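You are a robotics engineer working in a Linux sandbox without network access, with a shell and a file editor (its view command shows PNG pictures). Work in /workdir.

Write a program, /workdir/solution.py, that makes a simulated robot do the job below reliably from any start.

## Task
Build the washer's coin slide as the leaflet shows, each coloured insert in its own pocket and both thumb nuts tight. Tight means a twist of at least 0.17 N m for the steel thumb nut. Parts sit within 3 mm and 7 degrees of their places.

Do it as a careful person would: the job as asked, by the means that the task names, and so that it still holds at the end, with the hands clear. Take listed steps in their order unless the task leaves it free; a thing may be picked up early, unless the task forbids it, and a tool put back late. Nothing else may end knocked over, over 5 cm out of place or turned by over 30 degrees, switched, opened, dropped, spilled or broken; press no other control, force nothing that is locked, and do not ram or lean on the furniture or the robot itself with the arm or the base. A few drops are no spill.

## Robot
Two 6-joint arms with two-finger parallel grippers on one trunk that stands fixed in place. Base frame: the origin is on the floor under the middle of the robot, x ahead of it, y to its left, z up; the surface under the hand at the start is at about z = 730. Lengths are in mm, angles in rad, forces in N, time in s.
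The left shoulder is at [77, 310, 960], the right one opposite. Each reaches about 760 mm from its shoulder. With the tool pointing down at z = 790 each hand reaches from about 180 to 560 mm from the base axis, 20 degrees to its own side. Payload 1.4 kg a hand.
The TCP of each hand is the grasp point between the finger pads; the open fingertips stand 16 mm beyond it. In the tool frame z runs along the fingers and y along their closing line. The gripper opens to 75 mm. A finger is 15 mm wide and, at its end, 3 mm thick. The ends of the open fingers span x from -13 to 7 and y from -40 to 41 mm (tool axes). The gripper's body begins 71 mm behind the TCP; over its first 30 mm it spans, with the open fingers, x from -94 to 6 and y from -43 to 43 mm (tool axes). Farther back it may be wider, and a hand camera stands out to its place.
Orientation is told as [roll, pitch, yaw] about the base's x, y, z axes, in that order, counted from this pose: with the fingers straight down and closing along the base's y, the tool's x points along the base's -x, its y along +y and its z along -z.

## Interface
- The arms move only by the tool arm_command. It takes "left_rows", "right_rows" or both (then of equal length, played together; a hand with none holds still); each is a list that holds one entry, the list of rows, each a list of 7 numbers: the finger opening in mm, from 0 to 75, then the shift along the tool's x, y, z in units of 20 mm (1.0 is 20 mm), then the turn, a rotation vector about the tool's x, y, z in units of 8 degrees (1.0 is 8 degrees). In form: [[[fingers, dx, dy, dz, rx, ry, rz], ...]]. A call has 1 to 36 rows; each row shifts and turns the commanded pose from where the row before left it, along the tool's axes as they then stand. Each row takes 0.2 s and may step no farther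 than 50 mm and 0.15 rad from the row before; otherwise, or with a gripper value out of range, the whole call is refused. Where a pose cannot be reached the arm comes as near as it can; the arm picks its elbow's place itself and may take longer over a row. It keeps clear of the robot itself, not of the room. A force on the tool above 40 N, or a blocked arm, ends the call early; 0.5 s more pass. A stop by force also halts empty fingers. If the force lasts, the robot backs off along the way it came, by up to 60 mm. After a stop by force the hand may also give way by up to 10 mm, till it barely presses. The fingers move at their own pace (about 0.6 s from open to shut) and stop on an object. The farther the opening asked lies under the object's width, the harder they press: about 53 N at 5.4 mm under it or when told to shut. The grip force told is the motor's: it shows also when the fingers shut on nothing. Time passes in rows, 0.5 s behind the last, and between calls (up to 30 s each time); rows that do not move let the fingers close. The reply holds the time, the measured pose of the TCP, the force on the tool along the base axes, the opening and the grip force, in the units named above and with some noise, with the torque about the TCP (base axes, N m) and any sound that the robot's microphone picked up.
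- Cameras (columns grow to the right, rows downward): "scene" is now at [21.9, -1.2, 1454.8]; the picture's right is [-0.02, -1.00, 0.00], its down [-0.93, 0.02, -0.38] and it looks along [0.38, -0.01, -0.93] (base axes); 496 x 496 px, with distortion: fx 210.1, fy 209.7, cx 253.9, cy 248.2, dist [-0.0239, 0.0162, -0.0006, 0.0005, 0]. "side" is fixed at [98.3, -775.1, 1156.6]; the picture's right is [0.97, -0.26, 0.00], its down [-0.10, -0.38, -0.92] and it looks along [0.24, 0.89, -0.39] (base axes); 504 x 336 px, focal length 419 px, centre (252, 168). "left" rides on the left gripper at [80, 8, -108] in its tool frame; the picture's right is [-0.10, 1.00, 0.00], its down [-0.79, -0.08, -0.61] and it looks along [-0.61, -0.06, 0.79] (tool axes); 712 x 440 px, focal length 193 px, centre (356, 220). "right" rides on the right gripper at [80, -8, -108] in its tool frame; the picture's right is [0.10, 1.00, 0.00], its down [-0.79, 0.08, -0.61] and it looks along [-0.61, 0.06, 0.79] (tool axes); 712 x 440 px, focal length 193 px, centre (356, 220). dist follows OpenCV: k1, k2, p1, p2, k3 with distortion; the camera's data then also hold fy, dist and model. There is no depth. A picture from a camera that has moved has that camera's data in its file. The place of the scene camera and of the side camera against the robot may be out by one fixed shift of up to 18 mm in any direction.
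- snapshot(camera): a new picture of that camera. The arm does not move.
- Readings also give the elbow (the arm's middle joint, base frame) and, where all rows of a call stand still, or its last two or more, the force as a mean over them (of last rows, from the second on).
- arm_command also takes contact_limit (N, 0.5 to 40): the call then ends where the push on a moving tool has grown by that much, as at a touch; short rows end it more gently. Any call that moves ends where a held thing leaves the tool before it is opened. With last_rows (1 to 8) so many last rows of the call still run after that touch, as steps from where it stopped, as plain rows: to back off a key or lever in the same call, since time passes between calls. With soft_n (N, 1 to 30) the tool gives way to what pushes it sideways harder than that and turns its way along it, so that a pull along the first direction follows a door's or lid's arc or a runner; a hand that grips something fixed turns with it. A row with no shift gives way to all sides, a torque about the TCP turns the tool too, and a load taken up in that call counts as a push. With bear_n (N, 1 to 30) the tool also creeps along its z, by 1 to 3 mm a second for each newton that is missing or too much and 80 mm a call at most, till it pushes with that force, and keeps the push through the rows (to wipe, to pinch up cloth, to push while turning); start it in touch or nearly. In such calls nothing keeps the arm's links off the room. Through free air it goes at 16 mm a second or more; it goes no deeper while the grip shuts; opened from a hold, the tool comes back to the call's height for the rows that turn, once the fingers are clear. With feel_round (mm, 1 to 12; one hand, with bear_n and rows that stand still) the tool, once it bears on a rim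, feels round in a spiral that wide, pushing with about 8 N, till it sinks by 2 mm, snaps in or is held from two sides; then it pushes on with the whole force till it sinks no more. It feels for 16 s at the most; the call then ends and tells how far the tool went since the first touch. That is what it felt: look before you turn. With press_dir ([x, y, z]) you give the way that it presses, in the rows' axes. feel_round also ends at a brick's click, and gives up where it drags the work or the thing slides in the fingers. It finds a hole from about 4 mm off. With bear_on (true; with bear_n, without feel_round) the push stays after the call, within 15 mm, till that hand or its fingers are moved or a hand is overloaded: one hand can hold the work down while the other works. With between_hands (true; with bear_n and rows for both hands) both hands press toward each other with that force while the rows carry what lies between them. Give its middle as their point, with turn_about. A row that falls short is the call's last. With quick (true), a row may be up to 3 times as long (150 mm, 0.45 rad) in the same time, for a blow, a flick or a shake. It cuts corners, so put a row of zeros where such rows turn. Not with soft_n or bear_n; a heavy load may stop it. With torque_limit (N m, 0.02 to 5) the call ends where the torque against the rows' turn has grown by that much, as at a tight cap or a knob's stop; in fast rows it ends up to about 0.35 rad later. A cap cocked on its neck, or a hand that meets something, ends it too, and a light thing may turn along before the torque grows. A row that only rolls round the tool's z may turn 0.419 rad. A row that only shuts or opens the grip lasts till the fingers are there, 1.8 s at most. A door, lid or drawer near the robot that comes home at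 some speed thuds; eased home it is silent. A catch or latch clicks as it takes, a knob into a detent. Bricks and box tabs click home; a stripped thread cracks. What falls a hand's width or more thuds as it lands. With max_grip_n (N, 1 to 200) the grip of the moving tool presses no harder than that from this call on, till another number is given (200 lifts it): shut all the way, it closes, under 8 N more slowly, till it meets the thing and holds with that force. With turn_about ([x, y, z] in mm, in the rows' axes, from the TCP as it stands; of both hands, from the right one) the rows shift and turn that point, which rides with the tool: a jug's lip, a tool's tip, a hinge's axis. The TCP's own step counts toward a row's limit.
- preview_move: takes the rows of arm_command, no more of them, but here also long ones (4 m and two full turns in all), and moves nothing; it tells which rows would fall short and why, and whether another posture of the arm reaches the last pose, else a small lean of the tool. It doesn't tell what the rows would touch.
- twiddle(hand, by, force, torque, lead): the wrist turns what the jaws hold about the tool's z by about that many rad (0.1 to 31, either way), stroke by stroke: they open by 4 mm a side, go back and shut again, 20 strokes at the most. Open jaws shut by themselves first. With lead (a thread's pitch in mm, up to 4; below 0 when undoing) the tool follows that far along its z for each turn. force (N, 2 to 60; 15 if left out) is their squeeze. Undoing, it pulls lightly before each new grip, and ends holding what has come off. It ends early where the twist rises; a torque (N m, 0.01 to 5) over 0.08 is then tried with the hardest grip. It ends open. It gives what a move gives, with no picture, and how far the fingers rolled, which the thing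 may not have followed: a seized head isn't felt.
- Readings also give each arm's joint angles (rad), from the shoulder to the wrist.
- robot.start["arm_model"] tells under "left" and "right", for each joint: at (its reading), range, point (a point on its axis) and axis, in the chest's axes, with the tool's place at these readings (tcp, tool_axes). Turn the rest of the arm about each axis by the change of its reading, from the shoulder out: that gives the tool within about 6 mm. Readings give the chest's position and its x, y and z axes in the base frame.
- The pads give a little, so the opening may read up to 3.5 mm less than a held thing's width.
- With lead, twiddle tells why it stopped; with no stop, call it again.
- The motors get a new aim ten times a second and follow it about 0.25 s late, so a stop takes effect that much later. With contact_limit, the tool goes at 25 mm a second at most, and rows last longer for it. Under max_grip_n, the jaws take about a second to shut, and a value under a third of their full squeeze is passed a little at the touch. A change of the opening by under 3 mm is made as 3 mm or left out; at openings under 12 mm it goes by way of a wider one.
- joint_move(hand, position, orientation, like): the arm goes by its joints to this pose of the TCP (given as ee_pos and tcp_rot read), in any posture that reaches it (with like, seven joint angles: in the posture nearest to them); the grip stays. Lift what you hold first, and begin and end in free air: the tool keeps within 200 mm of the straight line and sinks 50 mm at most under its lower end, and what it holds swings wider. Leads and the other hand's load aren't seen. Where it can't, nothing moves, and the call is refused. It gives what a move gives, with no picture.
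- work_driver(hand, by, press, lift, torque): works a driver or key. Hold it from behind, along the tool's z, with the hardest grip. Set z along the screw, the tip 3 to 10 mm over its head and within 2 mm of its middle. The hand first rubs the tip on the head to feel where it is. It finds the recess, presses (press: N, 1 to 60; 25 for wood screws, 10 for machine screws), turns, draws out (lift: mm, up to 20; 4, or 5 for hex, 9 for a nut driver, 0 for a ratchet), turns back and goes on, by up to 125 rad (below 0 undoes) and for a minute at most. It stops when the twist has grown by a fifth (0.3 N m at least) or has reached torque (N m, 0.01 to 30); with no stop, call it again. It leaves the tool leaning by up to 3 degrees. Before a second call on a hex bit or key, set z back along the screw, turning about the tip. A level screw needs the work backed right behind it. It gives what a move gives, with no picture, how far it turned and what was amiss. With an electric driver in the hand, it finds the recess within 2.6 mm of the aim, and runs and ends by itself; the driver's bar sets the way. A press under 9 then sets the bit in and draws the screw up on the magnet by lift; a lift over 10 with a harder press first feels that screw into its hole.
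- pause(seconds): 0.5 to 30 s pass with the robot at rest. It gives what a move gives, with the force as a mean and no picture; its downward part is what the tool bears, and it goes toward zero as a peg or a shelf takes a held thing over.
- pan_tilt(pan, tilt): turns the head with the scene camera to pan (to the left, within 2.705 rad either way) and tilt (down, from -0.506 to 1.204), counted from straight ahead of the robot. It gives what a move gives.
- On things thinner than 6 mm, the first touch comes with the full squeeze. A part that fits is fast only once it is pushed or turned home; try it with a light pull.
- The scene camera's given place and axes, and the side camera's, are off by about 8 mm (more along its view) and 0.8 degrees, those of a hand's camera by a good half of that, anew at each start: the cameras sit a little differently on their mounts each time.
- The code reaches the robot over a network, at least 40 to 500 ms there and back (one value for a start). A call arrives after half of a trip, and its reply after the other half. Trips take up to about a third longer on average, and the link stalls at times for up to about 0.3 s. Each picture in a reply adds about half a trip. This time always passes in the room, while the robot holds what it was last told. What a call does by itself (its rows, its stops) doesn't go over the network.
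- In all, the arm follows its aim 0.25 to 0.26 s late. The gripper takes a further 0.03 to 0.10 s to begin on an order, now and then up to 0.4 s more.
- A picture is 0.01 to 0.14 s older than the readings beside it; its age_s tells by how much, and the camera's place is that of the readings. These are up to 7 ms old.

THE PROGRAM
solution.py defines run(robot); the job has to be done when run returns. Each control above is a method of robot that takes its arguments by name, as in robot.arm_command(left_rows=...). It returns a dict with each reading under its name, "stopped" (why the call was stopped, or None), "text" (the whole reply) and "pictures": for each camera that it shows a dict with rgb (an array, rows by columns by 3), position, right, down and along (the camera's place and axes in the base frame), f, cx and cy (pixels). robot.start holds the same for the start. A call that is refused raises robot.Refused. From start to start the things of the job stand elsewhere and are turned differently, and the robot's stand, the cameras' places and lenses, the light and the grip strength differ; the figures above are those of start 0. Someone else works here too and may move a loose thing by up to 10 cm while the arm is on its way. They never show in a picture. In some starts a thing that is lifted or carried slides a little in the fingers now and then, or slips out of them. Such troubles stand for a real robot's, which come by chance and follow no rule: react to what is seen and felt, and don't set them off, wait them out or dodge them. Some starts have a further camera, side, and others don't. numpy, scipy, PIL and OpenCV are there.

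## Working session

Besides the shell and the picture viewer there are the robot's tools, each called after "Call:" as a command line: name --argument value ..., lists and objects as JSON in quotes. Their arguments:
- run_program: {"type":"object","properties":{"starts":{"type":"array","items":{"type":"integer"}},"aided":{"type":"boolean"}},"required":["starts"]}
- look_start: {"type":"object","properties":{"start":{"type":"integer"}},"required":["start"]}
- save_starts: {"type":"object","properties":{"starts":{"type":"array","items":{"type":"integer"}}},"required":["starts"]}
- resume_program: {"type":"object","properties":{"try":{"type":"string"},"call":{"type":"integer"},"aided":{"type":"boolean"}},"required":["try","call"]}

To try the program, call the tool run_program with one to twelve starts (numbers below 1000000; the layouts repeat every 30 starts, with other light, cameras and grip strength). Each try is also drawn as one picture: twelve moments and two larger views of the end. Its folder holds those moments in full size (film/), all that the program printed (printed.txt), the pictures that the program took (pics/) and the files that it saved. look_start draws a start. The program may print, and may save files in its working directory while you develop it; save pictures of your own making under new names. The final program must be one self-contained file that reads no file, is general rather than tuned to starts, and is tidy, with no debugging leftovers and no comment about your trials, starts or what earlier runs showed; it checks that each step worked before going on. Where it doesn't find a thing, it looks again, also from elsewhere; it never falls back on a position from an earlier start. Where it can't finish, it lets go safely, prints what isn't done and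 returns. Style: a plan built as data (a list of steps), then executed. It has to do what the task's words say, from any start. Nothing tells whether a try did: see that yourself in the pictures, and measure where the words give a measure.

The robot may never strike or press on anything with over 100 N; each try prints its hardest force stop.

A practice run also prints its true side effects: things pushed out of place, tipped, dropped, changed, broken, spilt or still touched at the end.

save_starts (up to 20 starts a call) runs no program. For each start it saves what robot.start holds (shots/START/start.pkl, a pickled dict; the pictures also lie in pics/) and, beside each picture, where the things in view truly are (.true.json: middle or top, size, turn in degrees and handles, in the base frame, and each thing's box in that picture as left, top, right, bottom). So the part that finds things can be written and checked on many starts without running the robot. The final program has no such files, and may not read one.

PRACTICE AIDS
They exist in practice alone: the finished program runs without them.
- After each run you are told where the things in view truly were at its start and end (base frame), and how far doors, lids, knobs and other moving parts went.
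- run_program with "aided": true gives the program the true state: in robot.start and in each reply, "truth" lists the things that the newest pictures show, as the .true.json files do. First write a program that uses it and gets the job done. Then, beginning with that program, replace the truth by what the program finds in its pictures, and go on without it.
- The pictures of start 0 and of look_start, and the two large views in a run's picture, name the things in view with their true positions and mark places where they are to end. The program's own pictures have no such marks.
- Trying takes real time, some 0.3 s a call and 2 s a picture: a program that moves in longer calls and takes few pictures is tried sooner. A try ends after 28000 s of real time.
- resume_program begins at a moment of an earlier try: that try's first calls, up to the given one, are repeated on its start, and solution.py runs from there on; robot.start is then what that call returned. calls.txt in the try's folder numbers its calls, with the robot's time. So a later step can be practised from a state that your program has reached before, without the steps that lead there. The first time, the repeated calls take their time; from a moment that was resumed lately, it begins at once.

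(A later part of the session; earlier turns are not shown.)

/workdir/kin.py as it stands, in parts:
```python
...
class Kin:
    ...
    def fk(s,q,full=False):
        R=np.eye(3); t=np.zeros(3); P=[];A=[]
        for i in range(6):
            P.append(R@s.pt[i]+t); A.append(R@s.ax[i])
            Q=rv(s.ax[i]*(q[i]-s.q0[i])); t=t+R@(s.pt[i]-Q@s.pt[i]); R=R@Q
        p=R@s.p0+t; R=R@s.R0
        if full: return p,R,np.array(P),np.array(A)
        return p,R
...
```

Call:
run_program --starts '[0,1,2,3]'

```text
start 0: the program ran to its end; ended at 206 s after 179 calls; force stops 0; side effects: none; picture: runs/005_start0/film.png
truly, at the start (base frame, mm): coin carrier middle [294.0, 31.0, 765.0], turned -107.0 degrees; guide roller middle [592.0, 114.0, 749.0], turned 54.0 degrees; guide roller middle [355.0, 182.0, 749.0], turned -12.0 degrees; guide roller middle [570.0, 237.0, 749.0], turned 55.0 degrees; guide roller middle [483.0, 384.0, 739.0], turned 0.0 degrees; return spring middle [485.0, 254.0, 748.0], turned -21.0 degrees; return spring middle [629.0, 344.0, 738.0], turned 82.0 degrees; ratchet bar middle [271.0, -224.0, 750.0], turned -96.0 degrees; yellow coin insert middle [210.0, -187.0, 743.0], turned -35.0 degrees; black blank insert middle [587.0, -273.0, 743.0], turned -174.0 degrees; blue coin insert middle [348.0, -323.0, 734.0], turned 21.0 degrees; green coin insert middle [359.0, -240.0, 753.0], turned -178.0 degrees; black blank insert middle [405.0, -289.0, 753.0], turned 127.0 degrees; yellow coin insert middle [567.0, -145.0, 753.0], turned -13.0 degrees; chute cover middle [371.0, 311.0, 760.0], turned -67.0 degrees; price plate middle [329.0, -230.0, 761.0], turned -96.0 degrees
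truly, at the end (base frame, mm): coin carrier middle [294.0, 31.0, 765.0], turned -107.0 degrees; guide roller middle [592.0, 114.0, 749.0], turned 54.0 degrees; guide roller middle [355.0, 182.0, 749.0], turned -12.0 degrees; guide roller middle [570.0, 237.0, 749.0], turned 55.0 degrees; guide roller middle [483.0, 384.0, 739.0], turned 0.0 degrees; return spring middle [485.0, 254.0, 748.0], turned -21.0 degrees; return spring middle [629.0, 344.0, 738.0], turned 82.0 degrees; ratchet bar middle [271.0, -224.0, 750.0], turned -96.0 degrees; yellow coin insert middle [210.0, -187.0, 743.0], turned -35.0 degrees; black blank insert middle [587.0, -273.0, 743.0], turned -174.0 degrees; blue coin insert middle [348.0, -323.0, 734.0], turned 21.0 degrees; green coin insert middle [359.0, -240.0, 753.0], turned -178.0 degrees; black blank insert middle [405.0, -289.0, 753.0], turned 127.0 degrees; yellow coin insert middle [567.0, -145.0, 753.0], turned -13.0 degrees; chute cover middle [371.0, 311.0, 760.0], turned -67.0 degrees; price plate middle [329.0, -230.0, 761.0], turned -96.0 degrees
real 1798984850.3746006 1798984959.0121853

start 1: the program ran to its end; ended at 228 s after 179 calls; force stops 0; side effects: none; picture: runs/005_start1/film.png
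truly, at the start (base frame, mm): coin carrier middle [348.0, 50.0, 765.0], turned -83.0 degrees; guide roller middle [547.0, 331.0, 749.0], turned -170.0 degrees; guide roller middle [599.0, 392.0, 739.0], turned -90.0 degrees; guide roller middle [576.0, 297.0, 749.0], turned 112.0 degrees; guide roller middle [579.0, 218.0, 749.0], turned 135.0 degrees; return spring middle [423.0, 376.0, 748.0], turned -170.0 degrees; return spring middle [398.0, 139.0, 748.0], turned 115.0 degrees; ratchet bar middle [299.0, -228.0, 749.0], turned -144.0 degrees; yellow coin insert middle [273.0, -30.0, 743.0], turned 101.0 degrees; black blank insert middle [606.0, 38.0, 753.0], turned -130.0 degrees; blue coin insert middle [616.0, -215.0, 753.0], turned 48.0 degrees; green coin insert middle [422.0, 21.0, 753.0], turned 109.0 degrees; black blank insert middle [601.0, -161.0, 753.0], turned -55.0 degrees; yellow coin insert middle [584.0, -280.0, 734.0], turned 170.0 degrees; chute cover middle [327.0, 270.0, 761.0], turned -83.0 degrees; price plate middle [412.0, -204.0, 761.0], turned -83.0 degrees
truly, at the end (base frame, mm): coin carrier middle [348.0, 50.0, 765.0], turned -83.0 degrees; guide roller middle [547.0, 331.0, 749.0], turned -170.0 degrees; guide roller middle [599.0, 392.0, 739.0], turned -90.0 degrees; guide roller middle [576.0, 297.0, 749.0], turned 112.0 degrees; guide roller middle [579.0, 218.0, 749.0], turned 135.0 degrees; return spring middle [423.0, 376.0, 748.0], turned -170.0 degrees; return spring middle [398.0, 139.0, 748.0], turned 115.0 degrees; ratchet bar middle [299.0, -228.0, 749.0], turned -144.0 degrees; yellow coin insert middle [273.0, -30.0, 743.0], turned 101.0 degrees; black blank insert middle [606.0, 38.0, 753.0], turned -130.0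 degrees; blue coin insert middle [616.0, -215.0, 753.0], turned 48.0 degrees; green coin insert middle [422.0, 21.0, 753.0], turned 109.0 degrees; black blank insert middle [601.0, -161.0, 753.0], turned -55.0 degrees; yellow coin insert middle [584.0, -280.0, 734.0], turned 170.0 degrees; chute cover middle [327.0, 270.0, 761.0], turned -83.0 degrees; price plate middle [412.0, -204.0, 761.0], turned -83.0 degrees
real 1798984850.3711152 1798984968.990113

start 2: the program ran to its end; ended at 162 s after 179 calls; force stops 0; side effects: none; picture: runs/005_start2/film.png
truly, at the start (base frame, mm): coin carrier middle [293.0, -71.0, 765.0], turned 84.0 degrees; guide roller middle [565.0, 207.0, 749.0], turned -70.0 degrees; guide roller middle [470.0, 143.0, 749.0], turned -52.0 degrees; guide roller middle [542.0, 253.0, 749.0], turned 51.0 degrees; guide roller middle [502.0, 276.0, 749.0], turned -141.0 degrees; return spring middle [415.0, 270.0, 748.0], turned 81.0 degrees; return spring middle [502.0, 203.0, 748.0], turned 26.0 degrees; ratchet bar middle [476.0, -275.0, 750.0], turned -14.0 degrees; yellow coin insert middle [542.0, -292.0, 753.0], turned 65.0 degrees; black blank insert middle [561.0, -50.0, 753.0], turned -169.0 degrees; blue coin insert middle [229.0, -291.0, 753.0], turned -166.0 degrees; green coin insert middle [546.0, -198.0, 753.0], turned 15.0 degrees; black blank insert middle [247.0, -334.0, 753.0], turned -85.0 degrees; yellow coin insert middle [363.0, -340.0, 753.0], turned -132.0 degrees; chute cover middle [302.0, 164.0, 761.0], turned 108.0 degrees; price plate middle [335.0, -308.0, 761.0], turned -90.0 degrees
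truly, at the end (base frame, mm): coin carrier middle [293.0, -71.0, 765.0], turned 84.0 degrees; guide roller middle [565.0, 207.0, 749.0], turned -70.0 degrees; guide roller middle [470.0, 143.0, 749.0], turned -52.0 degrees; guide roller middle [542.0, 253.0, 749.0], turned 51.0 degrees; guide roller middle [502.0, 276.0, 749.0], turned -141.0 degrees; return spring middle [415.0, 270.0, 748.0], turned 81.0 degrees; return spring middle [502.0, 203.0, 748.0], turned 26.0 degrees; ratchet bar middle [476.0, -275.0, 750.0], turned -14.0 degrees; yellow coin insert middle [542.0, -292.0, 753.0], turned 65.0 degrees; black blank insert middle [561.0, -50.0, 753.0], turned -169.0 degrees; blue coin insert middle [229.0, -291.0, 753.0], turned -166.0 degrees; green coin insert middle [546.0, -198.0, 753.0], turned 15.0 degrees; black blank insert middle [247.0, -334.0, 753.0], turned -85.0 degrees; yellow coin insert middle [363.0, -340.0, 753.0], turned -132.0 degrees; chute cover middle [302.0, 164.0, 761.0], turned 108.0 degrees; price plate middle [335.0, -308.0, 761.0], turned -90.0 degrees
real 1798984850.3754396 1798984940.6204717

start 3: the program ran to its end; ended at 161 s after 179 calls; force stops 0; side effects: none; picture: runs/005_start3/film.png
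truly, at the start (base frame, mm): coin carrier middle [381.0, -25.0, 765.0], turned -92.0 degrees; guide roller middle [620.0, 177.0, 749.0], turned -82.0 degrees; guide roller middle [413.0, 291.0, 749.0], turned -60.0 degrees; guide roller middle [624.0, -108.0, 749.0], turned 20.0 degrees; guide roller middle [323.0, 247.0, 749.0], turned 178.0 degrees; return spring middle [485.0, 215.0, 748.0], turned -102.0 degrees; return spring middle [325.0, -27.0, 748.0], turned -103.0 degrees; ratchet bar middle [610.0, -192.0, 750.0], turned 140.0 degrees; yellow coin insert middle [446.0, -118.0, 753.0], turned -97.0 degrees; black blank insert middle [518.0, -335.0, 753.0], turned 146.0 degrees; blue coin insert middle [448.0, -50.0, 753.0], turned -116.0 degrees; green coin insert middle [445.0, -364.0, 743.0], turned 0.0 degrees; black blank insert middle [641.0, 14.0, 753.0], turned 97.0 degrees; yellow coin insert middle [481.0, -169.0, 753.0], turned -124.0 degrees; chute cover middle [393.0, 195.0, 761.0], turned -92.0 degrees; price plate middle [405.0, -286.0, 761.0], turned -92.0 degrees
truly, at the end (base frame, mm): coin carrier middle [381.0, -25.0, 765.0], turned -92.0 degrees; guide roller middle [620.0, 177.0, 749.0], turned -82.0 degrees; guide roller middle [413.0, 291.0, 749.0], turned -60.0 degrees; guide roller middle [624.0, -108.0, 749.0], turned 20.0 degrees; guide roller middle [323.0, 247.0, 749.0], turned 178.0 degrees; return spring middle [485.0, 215.0, 748.0], turned -102.0 degrees; return spring middle [325.0, -27.0, 748.0], turned -103.0 degrees; ratchet bar middle [610.0, -192.0, 750.0], turned 140.0 degrees; yellow coin insert middle [446.0, -118.0, 753.0], turned -97.0 degrees; black blank insert middle [518.0, -335.0, 753.0], turned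 146.0 degrees; blue coin insert middle [448.0, -50.0, 753.0], turned -116.0 degrees; green coin insert middle [445.0, -364.0, 743.0], turned 0.0 degrees; black blank insert middle [641.0, 14.0, 753.0], turned 97.0 degrees; yellow coin insert middle [481.0, -169.0, 753.0], turned -124.0 degrees; chute cover middle [393.0, 195.0, 761.0], turned -92.0 degrees; price plate middle [405.0, -286.0, 761.0], turned -92.0 degrees
real 1798984850.3971813 1798984939.3838272
```

```bash
cd /workdir; cat > plot.py <<'E'
import numpy as np, cv2
COL=[(200,0,0),(0,0,220),(0,150,0),(160,0,160),(0,140,200),(90,90,90),(200,160,0),(0,0,0)]
def panel(series,w=420,h=280,title='',dots=False):
    im=np.full((h,w,3),255,np.uint8)
    X=np.concatenate([np.asarray(s[0],float) for s in series]);Y=np.concatenate([np.asarray(s[1],float) for s in series])
    x0,x1,y0,y1=X.min(),X.max()+1e-9,Y.min(),Y.max()+1e-9
    f=lambda x,y:(int(50+(x-x0)/(x1-x0)*(w-60)),int(h-20-(y-y0)/(y1-y0)*(h-40)))
    for t in np.linspace(y0,y1,5):
        cv2.line(im,f(x0,t),f(x1,t),(230,230,230));cv2.putText(im,'%.3g'%t,(0,f(x0,t)[1]),0,.35,(0,0,0))
    for t in np.linspace(x0,x1,5): cv2.putText(im,'%.3g'%t,(f(t,y0)[0]-15,h-5),0,.35,(0,0,0))
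    if y0<0<y1: cv2.line(im,f(x0,0),f(x1,0),(150,150,150))
    for i,(x,y) in enumerate(series):
        P=[f(a,b) for a,b in zip(x,y)]
        if not dots: cv2.polylines(im,[np.array(P)],False,COL[i%8],1,cv2.LINE_AA)
        for p in P: cv2.circle(im,p,1 if not dots else 2,COL[i%8],-1)
    cv2.putText(im,title,(60,12),0,.45,(0,0,0))
    return im
def grid(ims,n,out=None):
    ims=list(ims)
    while len(ims)%n: ims.append(np.zeros_like(ims[0]))
    g=np.vstack([np.hstack(ims[i:i+n]) for i in range(0,len(ims),n)])
    if out: cv2.imwrite(out,g)
    return g
E
python3 - <<'E'
import pickle,sys
sys.path.insert(0,'/workdir')
from kin import *; from plot import *
np.set_printoptions(precision=3,suppress=True,linewidth=150)
ims=[]
for s in range(4):
    m,log=pickle.load(open(f'/workdir/runs/005_start{s}/log.pkl','rb'))
    for h in ('left','right'):
        L=[l for l in log if h in l[1]]
        qc=np.array([l[1][h] for l in L]);qm=np.array([l[2][h+'_joint angles'] for l in L])[:,[0,1,3,4,5,6]]
        if s==0: print(h);print((qm-qc)[:5])
        if h=='left' or s<0:
          pass
        if s<2:
          for j in range(6):
            ims.append(panel([(range(len(qc)),qc[:,j]-qc[0,j]),(range(len(qc)),qm[:,j]-qc[0,j])],w=330,h=260,title=f'{s} {h} j{j}'))
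grid(ims,6,'/workdir/v/a.png')
E
```

```text
left
[[ 0.009 -0.015  0.022  0.035 -0.032 -0.057]
 [ 0.006 -0.015  0.018  0.018 -0.016 -0.015]
 [ 0.006 -0.015  0.018  0.018 -0.016 -0.015]
 [ 0.006 -0.015  0.018  0.018 -0.016 -0.015]
 [ 0.006 -0.015  0.018  0.018 -0.016 -0.015]]
right
[[-0.007 -0.007  0.031  0.059 -0.018  0.041]
 [-0.007 -0.007  0.022  0.012 -0.014  0.013]
 [-0.007 -0.007  0.022  0.012 -0.014  0.013]
 [-0.007 -0.007  0.022  0.012 -0.014  0.013]
 [-0.007 -0.007  0.022  0.011 -0.014  0.013]]
```

View /workdir/v/a.png

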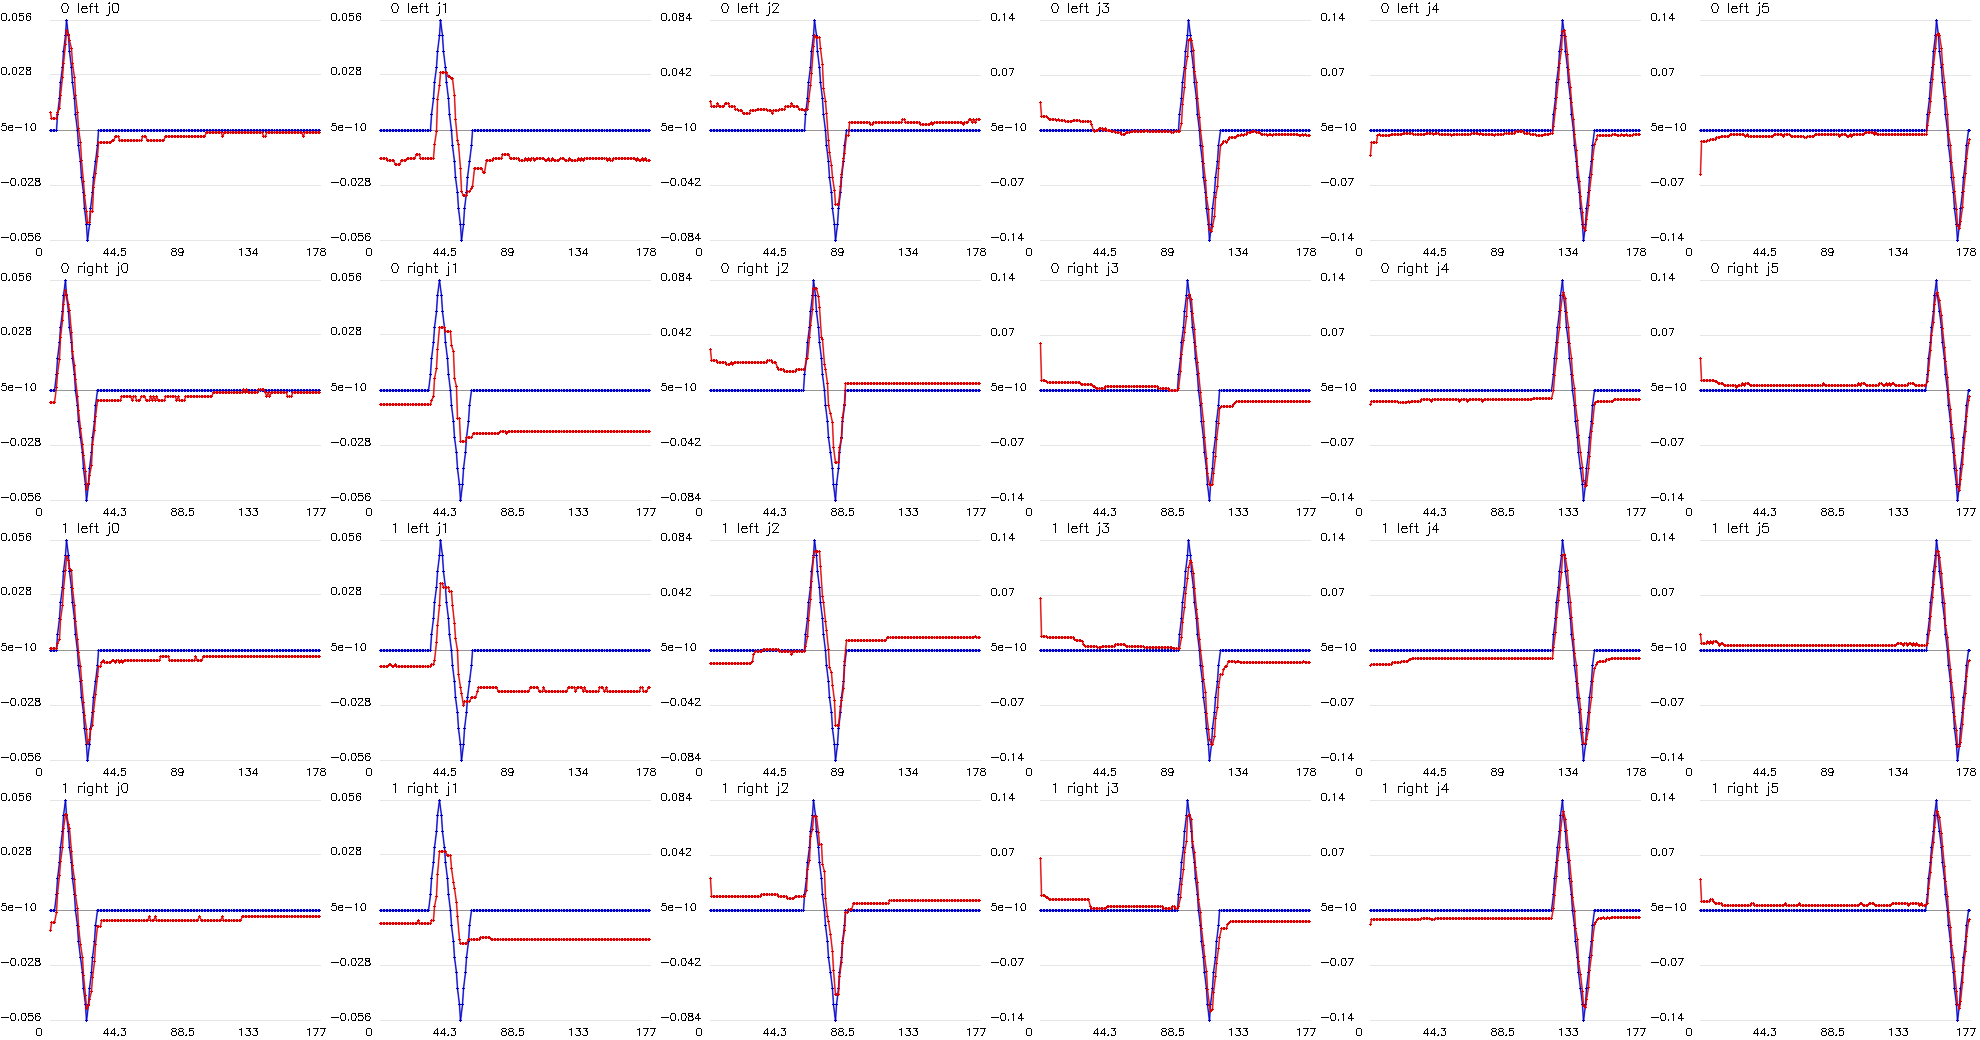

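```bash
cd /workdir; python3 - <<'E'
import pickle,sys
sys.path.insert(0,'/workdir')
from kin import *; from plot import *
np.set_printoptions(precision=3,suppress=True,linewidth=200)
ims=[]
for h in ('left','right'):
  for j in range(6):
    ser=[]
    for s in range(4):
        m,log=pickle.load(open(f'/workdir/runs/005_start{s}/log.pkl','rb'))
        I=[i for i,l in enumerate(log) if l[0]==f'j{j}']; I=[I[0]-1]+I+[I[-1]+1]
        L=[log[i] for i in I]
        qc=np.array([l[1][h] for l in L]);qm=np.array([l[2][h+'_joint angles'] for l in L])[:,[0,1,3,4,5,6]]
        ser.append((range(len(L)),(qm-qc)[:,j]))
    ims.append(panel(ser,w=500,h=330,title=f'{h} j{j}'))
grid(ims,4,'/workdir/v/a.png')
# stiffness from force readings
for s in range(4):
  m,log=pickle.load(open(f'/workdir/runs/005_start{s}/log.pkl','rb'))
  for h in ('left','right'):
    K=Kin(m[h],np.array([0,0,960.]))
    E=[];T=[];D=[]
    for l in log[3:]:
        qm=np.array(l[2][h+'_joint angles'])[[0,1,3,4,5,6]]
        p,R,P,A=K.fk(qm,True)
        J=np.vstack([np.cross(A,p-P).T/1000,A.T])
        T.append(J.T@np.r_[l[2][h+'_wrist_force'],l[2][h+'_ft_torque']]);E.append(qm-l[1][h]);D.append(p-l[2][h+'_ee_pos'])
    E=np.array(E);T=np.array(T)
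    out=[]
    for j in range(6):
        c=np.polyfit(E[:,j],T[:,j],1); out.append('%6.1f %5.2f (%4.2f)'%(c[0],c[1],np.std(T[:,j]-np.polyval(c,E[:,j]))))
    print(s,h[0],' |'.join(out),np.mean(D,0),np.std(D,0))
E
```

```text
0 l   44.8 -0.10 (0.25) |  26.7  0.36 (0.68) | 115.7 -0.67 (0.87) |  38.5  0.47 (0.69) |   3.7  0.07 (0.12) |   6.2 -0.05 (0.06) [-0.041 -0.074  0.01 ] [0.25  0.299 0.287]
0 r   31.2 -0.09 (0.23) |  32.9  0.53 (0.65) | 108.5 -0.62 (0.62) |  23.9  0.58 (0.65) |   4.6  0.05 (0.10) |   4.2 -0.04 (0.05) [ 0.065 -0.136  0.173] [0.231 0.306 0.22 ]
1 l   35.9 -0.07 (0.24) |   2.4 -0.36 (0.55) |  72.1 -0.46 (0.85) |   1.4  0.10 (0.77) |   4.7  0.07 (0.11) |   4.6 -0.02 (0.05) [0.123 0.027 0.177] [0.276 0.253 0.367]
1 r   33.5 -0.08 (0.22) |  30.4  0.22 (0.61) | 116.8 -0.74 (0.86) |  27.0  0.28 (0.62) |   5.8  0.09 (0.10) |   2.9 -0.02 (0.04) [ 0.012 -0.048  0.012] [0.279 0.258 0.402]
2 l   47.0 -0.05 (0.24) |  25.6  0.27 (0.66) | 126.7 -0.61 (0.70) |  38.9  0.47 (0.67) |   4.8  0.12 (0.13) |   5.3 -0.06 (0.05) [ 0.14  -0.029  0.196] [0.218 0.215 0.21 ]
2 r   39.3 -0.09 (0.23) |   9.7 -0.10 (0.52) |  78.4 -0.43 (0.64) | -11.9  0.09 (0.67) |   3.4  0.11 (0.11) |   3.1 -0.05 (0.05) [-0.041 -0.195 -0.011] [0.241 0.239 0.404]
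3 l   39.8 -0.10 (0.22) |   6.9 -0.23 (0.50) |  84.2 -0.36 (0.66) |  -4.7  0.17 (0.67) |   5.6  0.08 (0.11) |   4.4 -0.03 (0.05) [-0.046  0.092 -0.045] [0.193 0.19  0.23 ]
3 r   40.9 -0.10 (0.24) |  27.5  0.53 (0.65) | 123.2 -0.53 (0.64) |  27.8  0.71 (0.65) |   4.7  0.13 (0.11) |   5.0 -0.08 (0.05) [-0.053 -0.172  0.073] [0.23  0.335 0.224]
```

View /workdir/v/a.png

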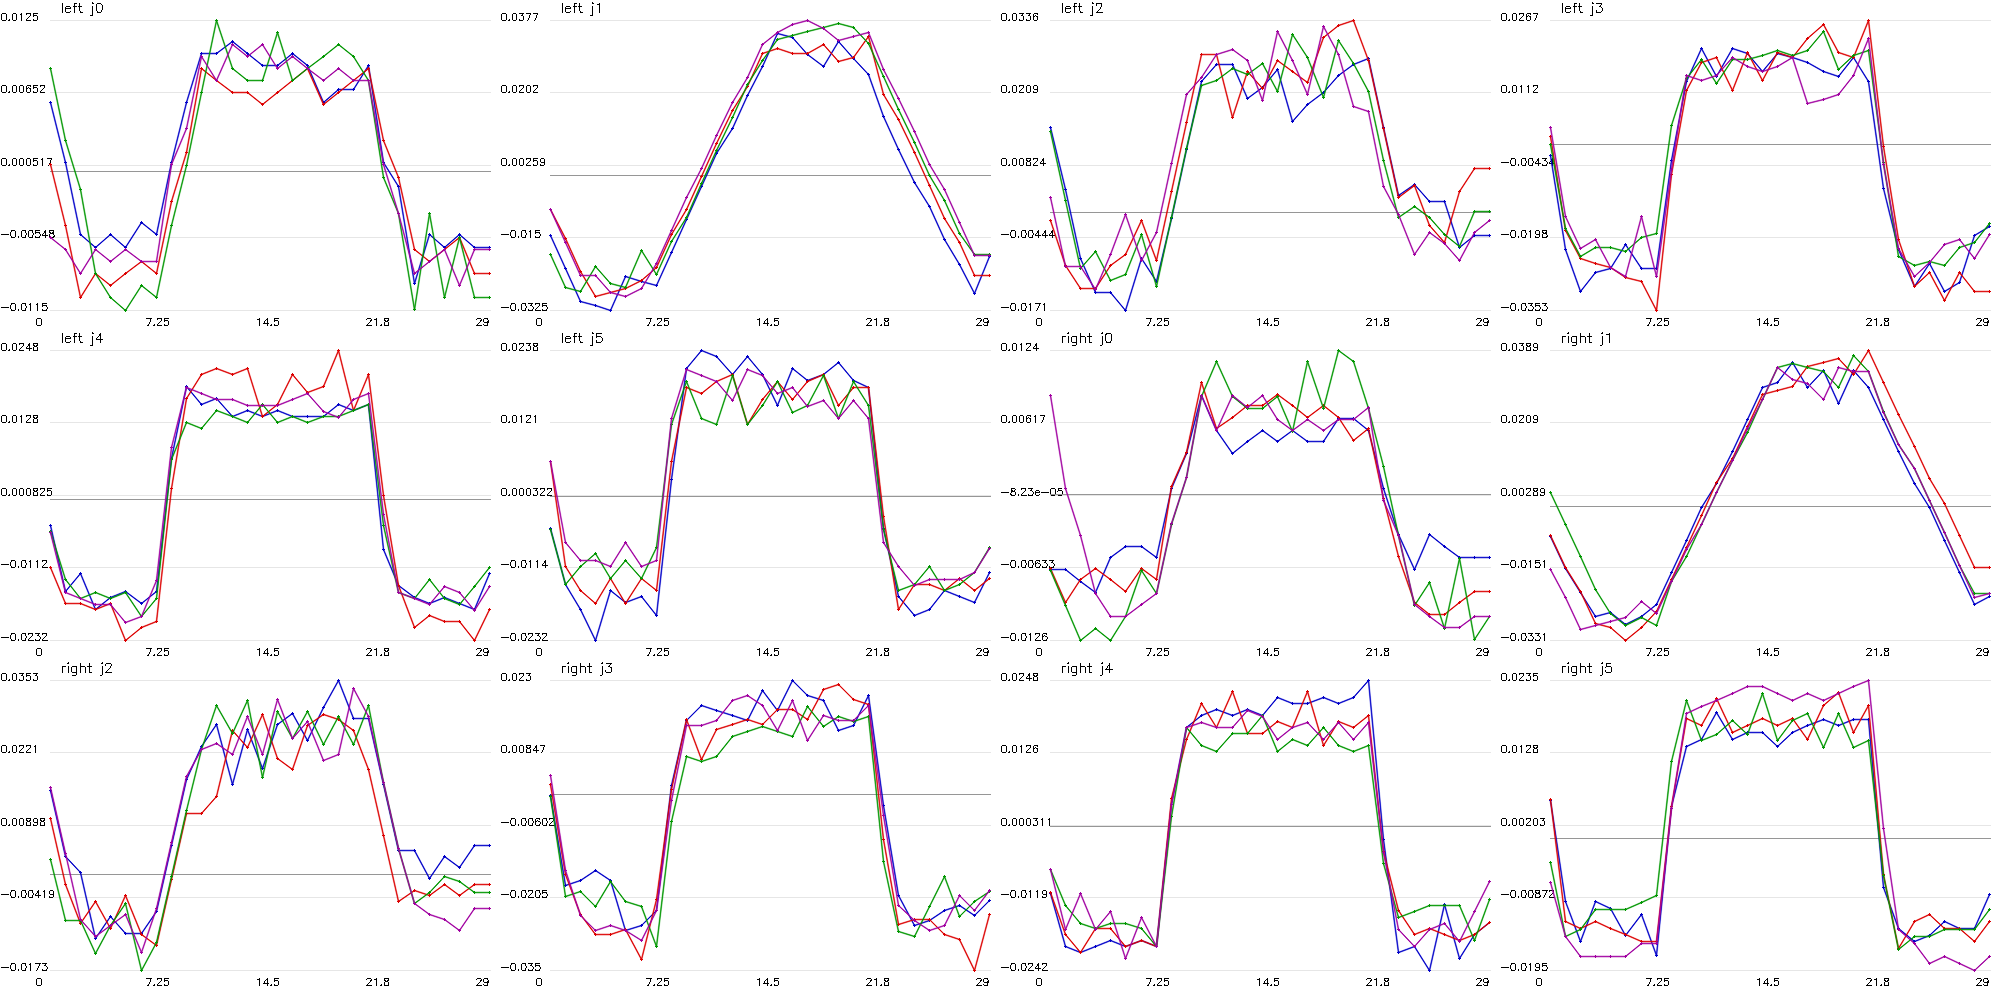

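```bash
cd /workdir; mkdir -p src; cat > src/a_geom.py <<'E'
import math
import numpy as np
import cv2
from scipy.spatial.transform import Rotation

# ---------------------------------------------------------------- poses

DEG = math.pi / 180
TOOL_DOWN = np.diag([-1.0, 1.0, -1.0])


def rot(vector):
    return cv2.Rodrigues(np.asarray(vector, float))[0]


def rotvec(matrix):
    return Rotation.from_matrix(matrix).as_rotvec()


def rx(a):
    return rot([a, 0, 0])


def ry(a):
    return rot([0, a, 0])


def rz(a):
    return rot([0, 0, a])


def pose(position=(0, 0, 0), turn=None):
    T = np.eye(4)
    T[:3, 3] = position
    if turn is not None:
        T[:3, :3] = turn
    return T


def inv(T):
    return pose(-T[:3, :3].T @ T[:3, 3], T[:3, :3].T)


def apply(T, points):
    return np.asarray(points, float) @ T[:3, :3].T + T[:3, 3]


def unit(v):
    v = np.asarray(v, float)
    return v / (np.linalg.norm(v, axis=-1, keepdims=True) + 1e-12)


def wrap(a):
    return (a + math.pi) % (2 * math.pi) - math.pi


def tool_turn(yaw, tilt=0.0):
    """Fingers down, closing level; they lean by tilt toward the heading yaw."""
    return rz(yaw) @ ry(-tilt) @ TOOL_DOWN


# ---------------------------------------------------------------- kinematics

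SIDE = {"left": 1.0, "right": -1.0}
JOINT_LOW = np.array([-2.583, -1.536, 0.035, -1.536, 0.035, -2.059])
JOINT_HIGH = np.array([3.019, 2.059, 3.054, 1.536, 3.107, 2.059])
UPPER_ARM, FOREARM, FOREARM_BEND = 264.0, math.hypot(245, 60), math.atan2(60, 245)
WRIST, WRIST_TO_TCP = 74.0, np.array([44.0, 0.0, 166.2])


def chain(hand, q):
    """Tool pose, and a point and the axis of each joint, at the joint angles q."""
    s = SIDE[hand]
    R = rz(-s * q[0])
    foot = np.array([60.0, 300.0 * s, 960.0])
    pitch_axis = R[:, 1]
    shoulder = foot + 20 * R[:, 0]
    elbow = shoulder + R @ ry(q[1]) @ [0, 0, UPPER_ARM]
    cuff = elbow + R @ ry(q[1] + q[2] - FOREARM_BEND) @ [0, 0, FOREARM]
    R = R @ ry(q[1] + q[2] + q[3])
    wrist = cuff + WRIST * R[:, 2]
    swing_axis = -s * R[:, 0]
    R = R @ rx(-s * q[4]) @ ry(q[5])
    roll_axis = R[:, 1]
    R = R @ rx(s * math.pi / 2)
    points = np.array([foot, shoulder, elbow, cuff, wrist, wrist])
    axes = np.array([[0, 0, -s], pitch_axis, pitch_axis, pitch_axis, swing_axis, roll_axis])
    return pose(wrist + R @ WRIST_TO_TCP, R), points, axes


def forward(hand, q):
    return chain(hand, q)[0]


def jacobian(hand, q):
    T, points, axes = chain(hand, q)
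    return np.vstack([np.cross(axes, T[:3, 3] - points).T, axes.T])


def inverse(hand, T):
    """Joint angles for tool poses (..., 4, 4), and how far (rad) they stay inside the limits."""
    s = SIDE[hand]
    R = T[..., :3, :3]
    w = T[..., :3, 3] - R @ WRIST_TO_TCP - [60.0, 300.0 * s, 960.0]
    heading = np.arctan2(w[..., 1], w[..., 0])
    c, n = np.cos(heading)[..., None], np.sin(heading)[..., None]
    out, side, up = c * R[..., 0, :] + n * R[..., 1, :], c * R[..., 1, :] - n * R[..., 0, :], R[..., 2, :]
    pitch = np.arctan2(out[..., 2], up[..., 2]) % (2 * math.pi)
    swing = np.arccos(np.clip(-s * side[..., 2], -1, 1))
    across = np.cos(pitch)[..., None] * out - np.sin(pitch)[..., None] * up
    roll = np.arctan2(s * across[..., 1], across[..., 0])
    a = np.hypot(w[..., 0], w[..., 1]) - 20 - WRIST * np.sin(pitch)
    b = w[..., 2] - WRIST * np.cos(pitch)
    cos_bend = (a * a + b * b - UPPER_ARM ** 2 - FOREARM ** 2) / (2 * UPPER_ARM * FOREARM)
    bend = np.arccos(np.clip(cos_bend, -1, 1))
    lift = np.arctan2(a, b) - np.arctan2(FOREARM * np.sin(bend), UPPER_ARM + FOREARM * np.cos(bend))
    elbow = bend + FOREARM_BEND
    q = np.stack([-s * heading, lift, elbow, pitch - lift - elbow, swing, roll], -1)
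    room = np.minimum(q - JOINT_LOW, JOINT_HIGH - q).min(-1)
    stretch = np.where(cos_bend < 1, bend - 0.2, -0.2 - (cos_bend - 1))
    return q, np.minimum(room, stretch)
E
python3 - <<'E'
import pickle,sys
exec(open('/workdir/src/a_geom.py').read())
sys.path.insert(0,'/workdir')
import kin
np.set_printoptions(precision=4,suppress=True,linewidth=200)
for s in range(3):
  d=pickle.load(open(f'/workdir/shots/{s}/start.pkl','rb'))
  for h in SIDE:
    K=kin.Kin(d['arm_model'][h],np.array([0,0,960.]))
    q=np.array([.3,.5,1.2,.7,1.3,-.8])
    p,R=K.fk(q);T=forward(h,q)
    print(h,T[:3,3]-p,rotvec(R@T[:3,:3].T),inverse(h,T))
E
```

```text
left [-0.037   0.0471  0.0706] [ 0.     -0.0001 -0.0001] (array([ 0.3,  0.5,  1.2,  0.7,  1.3, -0.8]), np.float64(0.759828992139828))
right [-0.0607 -0.0363 -0.0084] [-0.     -0.     -0.0001] (array([ 0.3,  0.5,  1.2,  0.7,  1.3, -0.8]), np.float64(0.759828992139828))
left [-0.081  -0.0031  0.0856] [0.     0.     0.0001] (array([ 0.3,  0.5,  1.2,  0.7,  1.3, -0.8]), np.float64(0.759828992139828))
right [-0.0765 -0.1076  0.0468] [-0.0001  0.      0.    ] (array([ 0.3,  0.5,  1.2,  0.7,  1.3, -0.8]), np.float64(0.759828992139828))
left [-0.0113  0.0797  0.1283] [0.     0.0002 0.    ] (array([ 0.3,  0.5,  1.2,  0.7,  1.3, -0.8]), np.float64(0.759828992139828))
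right [-0.0613 -0.0566  0.0183] [ 0.     -0.0002  0.0001] (array([ 0.3,  0.5,  1.2,  0.7,  1.3, -0.8]), np.float64(0.759828992139828))
```

```bash
cd /workdir; cat > src/x_dev.py <<'E'

import pickle, time
BAND=np.array([[0.008,-0.008],[0.028,-0.032],[0.008,-0.026],[0.022,-0.017],[0.016,-0.016],[0.016,-0.016]])
CAMP={h:np.array([80,8*SIDE[h],-108.]) for h in SIDE}
class Dev:
    def __init__(s,robot):
        s.r=robot; s.log=[]; s.last=robot.start; s.cmd={}; s.w={h:75 for h in SIDE}
        for h in SIDE:
            T=forward(h,s.q(h)); T[2,3]+=5
            s.last=robot.joint_move(hand=h,position=list(map(float,T[:3,3])),orientation=list(map(float,Rotation.from_matrix(T[:3,:3]@TOOL_DOWN).as_euler('xyz'))))
            s.cmd[h]=inverse(h,T)[0]
    def q(s,h): return np.array(s.last[h+'_joint angles'])[[0,1,3,4,5,6]]
    def send(s,h,qs,**kw):
        rows=[];T0=forward(h,s.cmd[h])
        for q in qs:
            T=forward(h,q);D=inv(T0)@T;T0=T
            rows.append([s.w[h]]+list(map(float,D[:3,3]/20))+list(map(float,rotvec(D[:3,:3])/(8*DEG))))
        for i in range(0,len(rows),36):
            s.last=s.r.arm_command(**{h+'_rows':[rows[i:i+36]]},**kw)
            if s.last['stopped']: print('STOP',s.last['stopped'])
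        s.cmd[h]=np.array(qs[-1])
    def go(s,h,q,still=2):
        d=q-s.q(h); qc=q+np.where(d>0,BAND[:,0],BAND[:,1])*np.clip(np.abs(d)/0.004,0,1)
        q0=s.cmd[h]; n=1
        while True:
            Q=[q0+(qc-q0)*k/n for k in range(n+1)];T=[forward(h,x) for x in Q]
            if all(np.linalg.norm(a[:3,3]-b[:3,3])<35 and np.linalg.norm(rotvec(a[:3,:3].T@b[:3,:3]))<0.12 for a,b in zip(T,T[1:])): break
            n+=1
        s.send(h,Q[1:]+[qc]*still)
    def goT(s,h,T,still=2):
        q,room=inverse(h,T)
        if room<0.03: return False
        s.go(h,q,still); return True
    def snap(s,h,tag):
        r=s.r.snapshot(camera=h)
        s.log.append(dict(tag=tag,cam=h,pic=r['pictures'][h],truth=r.get('truth'),cmd=dict(s.cmd),rd={k:v for k,v in s.last.items() if k not in('text','pictures','truth')}))
    def view(s,h,p,yaw,tilt,z,tag,ang=32):
        R=tool_turn(yaw,tilt); c=R@CAMP[h]; hz=z+c[2]-p[2]; a=tilt+(37.5-ang)*DEG
        cam=np.array(p)-hz*math.tan(a)*np.array([math.cos(yaw),math.sin(yaw),0]); cam[2]=z+c[2]
        T=pose(cam-c,R)
        if T[0,3]>640: return False
        if s.goT(h,T): s.snap(h,tag); return True
        return False
    def save(s): pickle.dump(s.log,open('log.pkl','wb'))
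def radial(h,p): return math.atan2(p[1]-300*SIDE[h],p[0]-60)
E
cat > src/x1.py <<'E'
def run(robot):
    D=Dev(robot)
    park={h:pose([250,430*SIDE[h],930],tool_turn(.5*SIDE[h],0)) for h in SIDE}
    for h in SIDE: D.goT(h,park[h])
    for h in SIDE:
        n=0
        for p in ([470,120,750],[468,50,750],[462,-30,750]):
            for dy,t,z in ((0,0,880),(0,25,835),(-50,10,840),(50,10,840),(90*SIDE[h],15,840),(-90*SIDE[h],5,850)):
                n+=D.view(h,p,radial(h,p)+dy*DEG,t*DEG,z,'hous')
        parts={'left':[('roller',[355,182,749]),('cover',[371,311,760]),('lroller',[483,384,739]),('spring',[485,254,748]),('carrier',[310,80,760])],
               'right':[('carrier',[285,0,765]),('ratchet',[271,-224,750]),('yellow',[210,-187,743]),('nutside',[195,-265,740]),('plate',[329,-230,761]),('blue',[348,-323,734]),('black',[405,-289,753]),('nut',[490,-115,745]),('black2',[587,-273,743]),('racks',[450,-200,745])]}[h]
        for name,p in parts:
            for dy,t,z in ((-60,30,825),(0,30,825),(60,30,825)):
                if not D.view(h,p,radial(h,p)+dy*DEG,t*DEG,z,name): D.view(h,p,radial(h,p)+dy*DEG,5*DEG,z,name)
        D.goT(h,pose([350,350*SIDE[h],900],tool_turn(0,0)))
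        D.goT(h,park[h])
    # the left gripper as the right camera sees it
    D.goT('right',pose([400,-110,900],tool_turn(90*DEG,45*DEG)))
    for w in (75,20):
        D.w['left']=w
        for yaw in (-120,-90,-45,0,60):
            if D.goT('left',pose([380,110,830],tool_turn(yaw*DEG,0)),4): D.snap('right','grip'); D.snap('left','gripself')
    D.save()
E
cat src/a_geom.py src/x_dev.py src/x1.py > solution.py
```

```text
(no output)
```

Call:
run_program --starts '[0]' --aided true

```text
start 0: the program ran to its end; ended at 285 s after 161 calls; force stops 0; side effects: none; picture: runs/006_start0/film.png
truly, at the start (base frame, mm): coin carrier middle [294.0, 31.0, 765.0], turned -107.0 degrees; guide roller middle [592.0, 114.0, 749.0], turned 54.0 degrees; guide roller middle [355.0, 182.0, 749.0], turned -12.0 degrees; guide roller middle [570.0, 237.0, 749.0], turned 55.0 degrees; guide roller middle [483.0, 384.0, 739.0], turned 0.0 degrees; return spring middle [485.0, 254.0, 748.0], turned -21.0 degrees; return spring middle [629.0, 344.0, 738.0], turned 82.0 degrees; ratchet bar middle [271.0, -224.0, 750.0], turned -96.0 degrees; yellow coin insert middle [210.0, -187.0, 743.0], turned -35.0 degrees; black blank insert middle [587.0, -273.0, 743.0], turned -174.0 degrees; blue coin insert middle [348.0, -323.0, 734.0], turned 21.0 degrees; green coin insert middle [359.0, -240.0, 753.0], turned -178.0 degrees; black blank insert middle [405.0, -289.0, 753.0], turned 127.0 degrees; yellow coin insert middle [567.0, -145.0, 753.0], turned -13.0 degrees; chute cover middle [371.0, 311.0, 760.0], turned -67.0 degrees; price plate middle [329.0, -230.0, 761.0], turned -96.0 degrees
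truly, at the end (base frame, mm): coin carrier middle [294.0, 31.0, 765.0], turned -107.0 degrees; guide roller middle [592.0, 114.0, 749.0], turned 54.0 degrees; guide roller middle [355.0, 182.0, 749.0], turned -12.0 degrees; guide roller middle [570.0, 237.0, 749.0], turned 55.0 degrees; guide roller middle [483.0, 384.0, 739.0], turned 0.0 degrees; return spring middle [485.0, 254.0, 748.0], turned -21.0 degrees; return spring middle [629.0, 344.0, 738.0], turned 82.0 degrees; ratchet bar middle [271.0, -224.0, 750.0], turned -96.0 degrees; yellow coin insert middle [210.0, -187.0, 743.0], turned -35.0 degrees; black blank insert middle [587.0, -273.0, 743.0], turned -174.0 degrees; blue coin insert middle [348.0, -323.0, 734.0], turned 21.0 degrees; green coin insert middle [359.0, -240.0, 753.0], turned -178.0 degrees; black blank insert middle [405.0, -289.0, 753.0], turned 127.0 degrees; yellow coin insert middle [567.0, -145.0, 753.0], turned -13.0 degrees; chute cover middle [371.0, 311.0, 760.0], turned -67.0 degrees; price plate middle [329.0, -230.0, 761.0], turned -96.0 degrees
```

```bash
cd /workdir; cat runs/006_start0/printed.txt; python3 - <<'E'
import pickle,cv2,numpy as np
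from plot import grid
L=pickle.load(open('runs/006_start0/log.pkl','rb'))
print([(i,l['tag'],l['cam'][0]) for i,l in enumerate(L)])
print(L[0]['truth'][:2] if isinstance(L[0]['truth'],list) else L[0]['truth'])
ims=[]
for i,l in enumerate(L):
    if l['tag']=='hous':
        im=cv2.rotate(l['pic']['rgb'][:260,:,::-1].copy(),cv2.ROTATE_180); im=cv2.resize(im,None,fx=.7,fy=.7,interpolation=cv2.INTER_AREA); cv2.putText(im,str(i),(5,20),0,.7,(0,0,255),2); ims.append(im)
grid(ims,4,'v/a.png')
E
```

```text
[(0, 'hous', 'l'), (1, 'hous', 'l'), (2, 'hous', 'l'), (3, 'hous', 'l'), (4, 'hous', 'l'), (5, 'hous', 'l'), (6, 'hous', 'l'), (7, 'hous', 'l'), (8, 'hous', 'l'), (9, 'hous', 'l'), (10, 'hous', 'l'), (11, 'roller', 'l'), (12, 'roller', 'l'), (13, 'roller', 'l'), (14, 'cover', 'l'), (15, 'cover', 'l'), (16, 'cover', 'l'), (17, 'lroller', 'l'), (18, 'lroller', 'l'), (19, 'lroller', 'l'), (20, 'spring', 'l'), (21, 'spring', 'l'), (22, 'spring', 'l'), (23, 'carrier', 'l'), (24, 'carrier', 'l'), (25, 'carrier', 'l'), (26, 'hous', 'r'), (27, 'hous', 'r'), (28, 'hous', 'r'), (29, 'hous', 'r'), (30, 'hous', 'r'), (31, 'carrier', 'r'), (32, 'carrier', 'r'), (33, 'carrier', 'r'), (34, 'ratchet', 'r'), (35, 'ratchet', 'r'), (36, 'ratchet', 'r'), (37, 'yellow', 'r'), (38, 'yellow', 'r'), (39, 'yellow', 'r'), (40, 'nutside', 'r'), (41, 'nutside', 'r'), (42, 'nutside', 'r'), (43, 'plate', 'r'), (44, 'plate', 'r'), (45, 'plate', 'r'), (46, 'blue', 'r'), (47, 'blue', 'r'), (48, 'blue', 'r'), (49, 'black', 'r'), (50, 'black', 'r'), (51, 'black', 'r'), (52, 'nut', 'r'), (53, 'nut', 'r'), (54, 'nut', 'r'), (55, 'black2', 'r'), (56, 'black2', 'r'), (57, 'black2', 'r'), (58, 'racks', 'r'), (59, 'racks', 'r'), (60, 'racks', 'r'), (61, 'grip', 'r'), (62, 'gripself', 'l'), (63, 'grip', 'r'), (64,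 'gripself', 'l'), (65, 'grip', 'r'), (66, 'gripself', 'l'), (67, 'grip', 'r'), (68, 'gripself', 'l'), (69, 'grip', 'r'), (70, 'gripself', 'l'), (71, 'grip', 'r'), (72, 'gripself', 'l'), (73, 'grip', 'r'), (74, 'gripself', 'l'), (75, 'grip', 'r'), (76, 'gripself', 'l'), (77, 'grip', 'r'), (78, 'gripself', 'l'), (79, 'grip', 'r'), (80, 'gripself', 'l')]
[{'name': 'coin carrier', 'centre': [294.0, 31.0, 765.0], 'size': [202.0, 58.0, 34.0], 'yaw': -107.0, 'tilt': 10, 'foot_top_z': [740.0, 790.0]}, {'name': 'guide roller', 'centre': [592.0, 114.0, 749.0], 'size': [18.0, 18.0, 18.0], 'yaw': 54.0, 'tilt': 0, 'foot_top_z': [740.0, 758.0]}]
```

View /workdir/v/a.png

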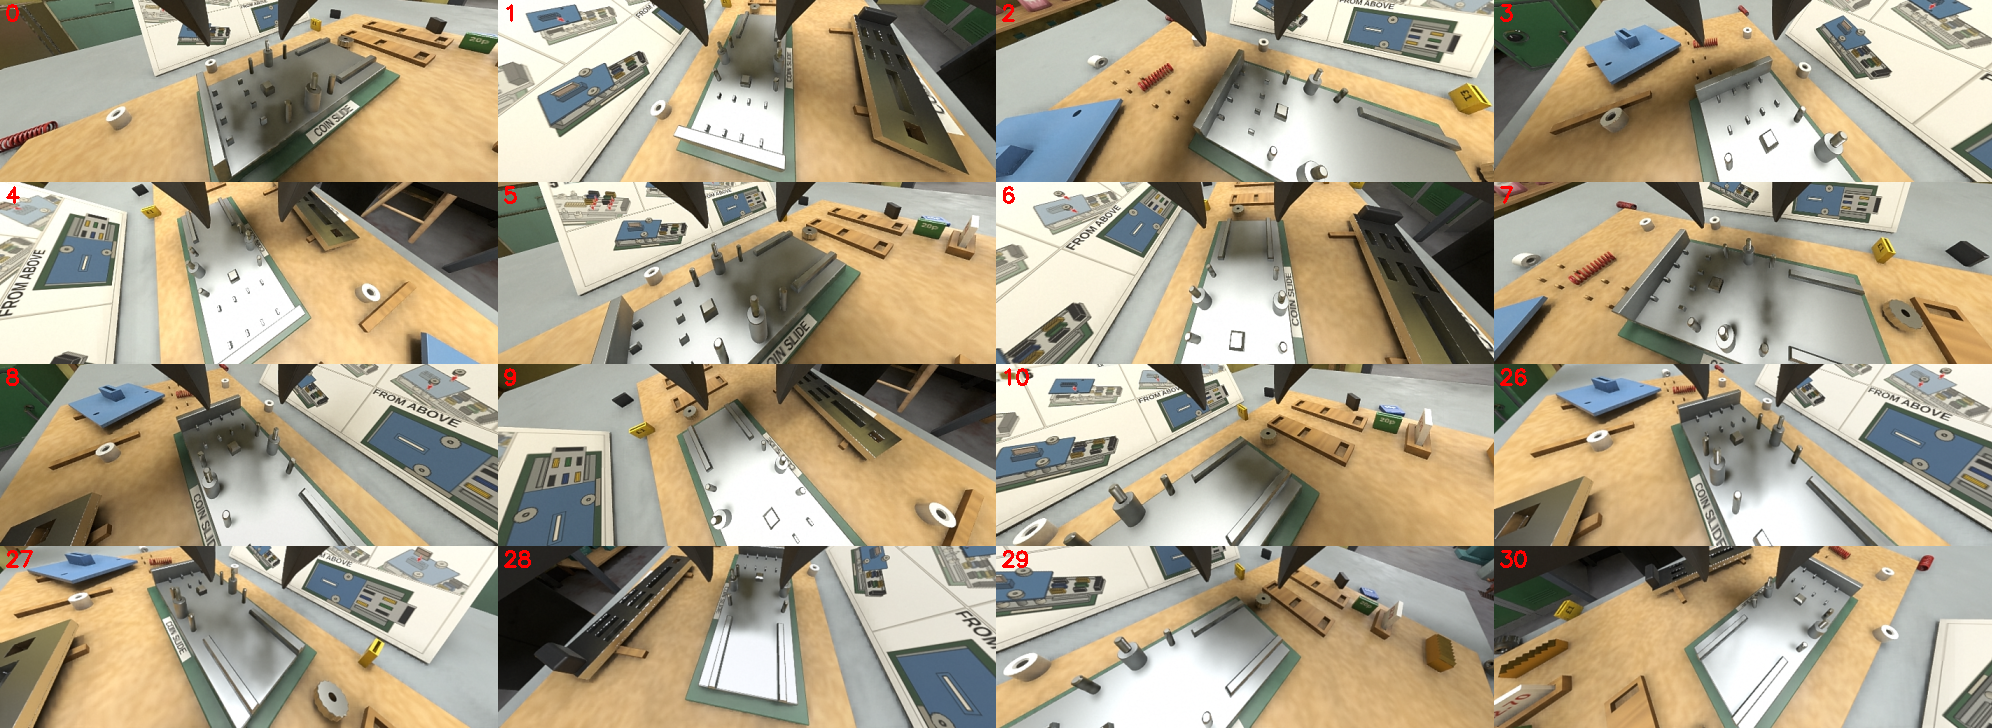

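```bash
cd /workdir; cat > vtools.py <<'E'
import numpy as np, cv2, pickle
from plot import grid,panel
def camT(pic):
    T=np.eye(4);T[:3,0]=pic['right'];T[:3,1]=pic['down'];T[:3,2]=pic['along'];T[:3,3]=pic['position']
    u,s,v=np.linalg.svd(T[:3,:3]);T[:3,:3]=u@v
    return T
def virt(pic,p,size=70,n=400,T=None,gain=1.0,interp=cv2.INTER_CUBIC):
    T=camT(pic) if T is None else T
    d=np.array(p,float)-T[:3,3];D=np.linalg.norm(d);d/=D
    r=np.cross(d,[0,0,1.]);r/=np.linalg.norm(r);dn=np.cross(d,r)
    g=(np.arange(n)-n/2+.5)/n*size
    X=(D*d+g[None,:,None]*r+g[:,None,None]*dn)@T[:3,:3]
    u=X[...,0]/X[...,2]*pic['f']+pic['cx'];v=X[...,1]/X[...,2]*pic['f']+pic['cy']
    im=cv2.remap(np.ascontiguousarray(pic['rgb'][...,::-1]),u.astype('f4'),v.astype('f4'),interp)
    return np.clip(im*gain,0,255).astype('u1') if gain!=1 else im
def lab(im,t):
    im=np.ascontiguousarray(im);cv2.putText(im,str(t),(4,16),0,.55,(0,0,0),3);cv2.putText(im,str(t),(4,16),0,.55,(0,255,255),1);return im
E
python3 - <<'E'
from vtools import *
L=pickle.load(open('runs/006_start0/log.pkl','rb'))
P=dict([('roller',[355,182,749]),('lroller',[483,384,739]),('spring',[485,254,748]),('ratchet',[271,-224,750]),('yellow',[210,-187,743]),('nutside',[195,-265,740]),('plate',[329,-230,761]),('blue',[348,-323,734]),('black',[405,-289,753]),('nut',[490,-115,745]),('black2',[587,-273,743])])
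ims=[lab(virt(l['pic'],P[l['tag']],85,330,gain=2 if 'black' in l['tag'] else 1),(i,l['tag'])) for i,l in enumerate(L) if l['tag'] in P]
grid(ims[:18],6,'v/a.png');grid(ims[18:],6,'v/b.png')
E
```

```text
(no output)
```

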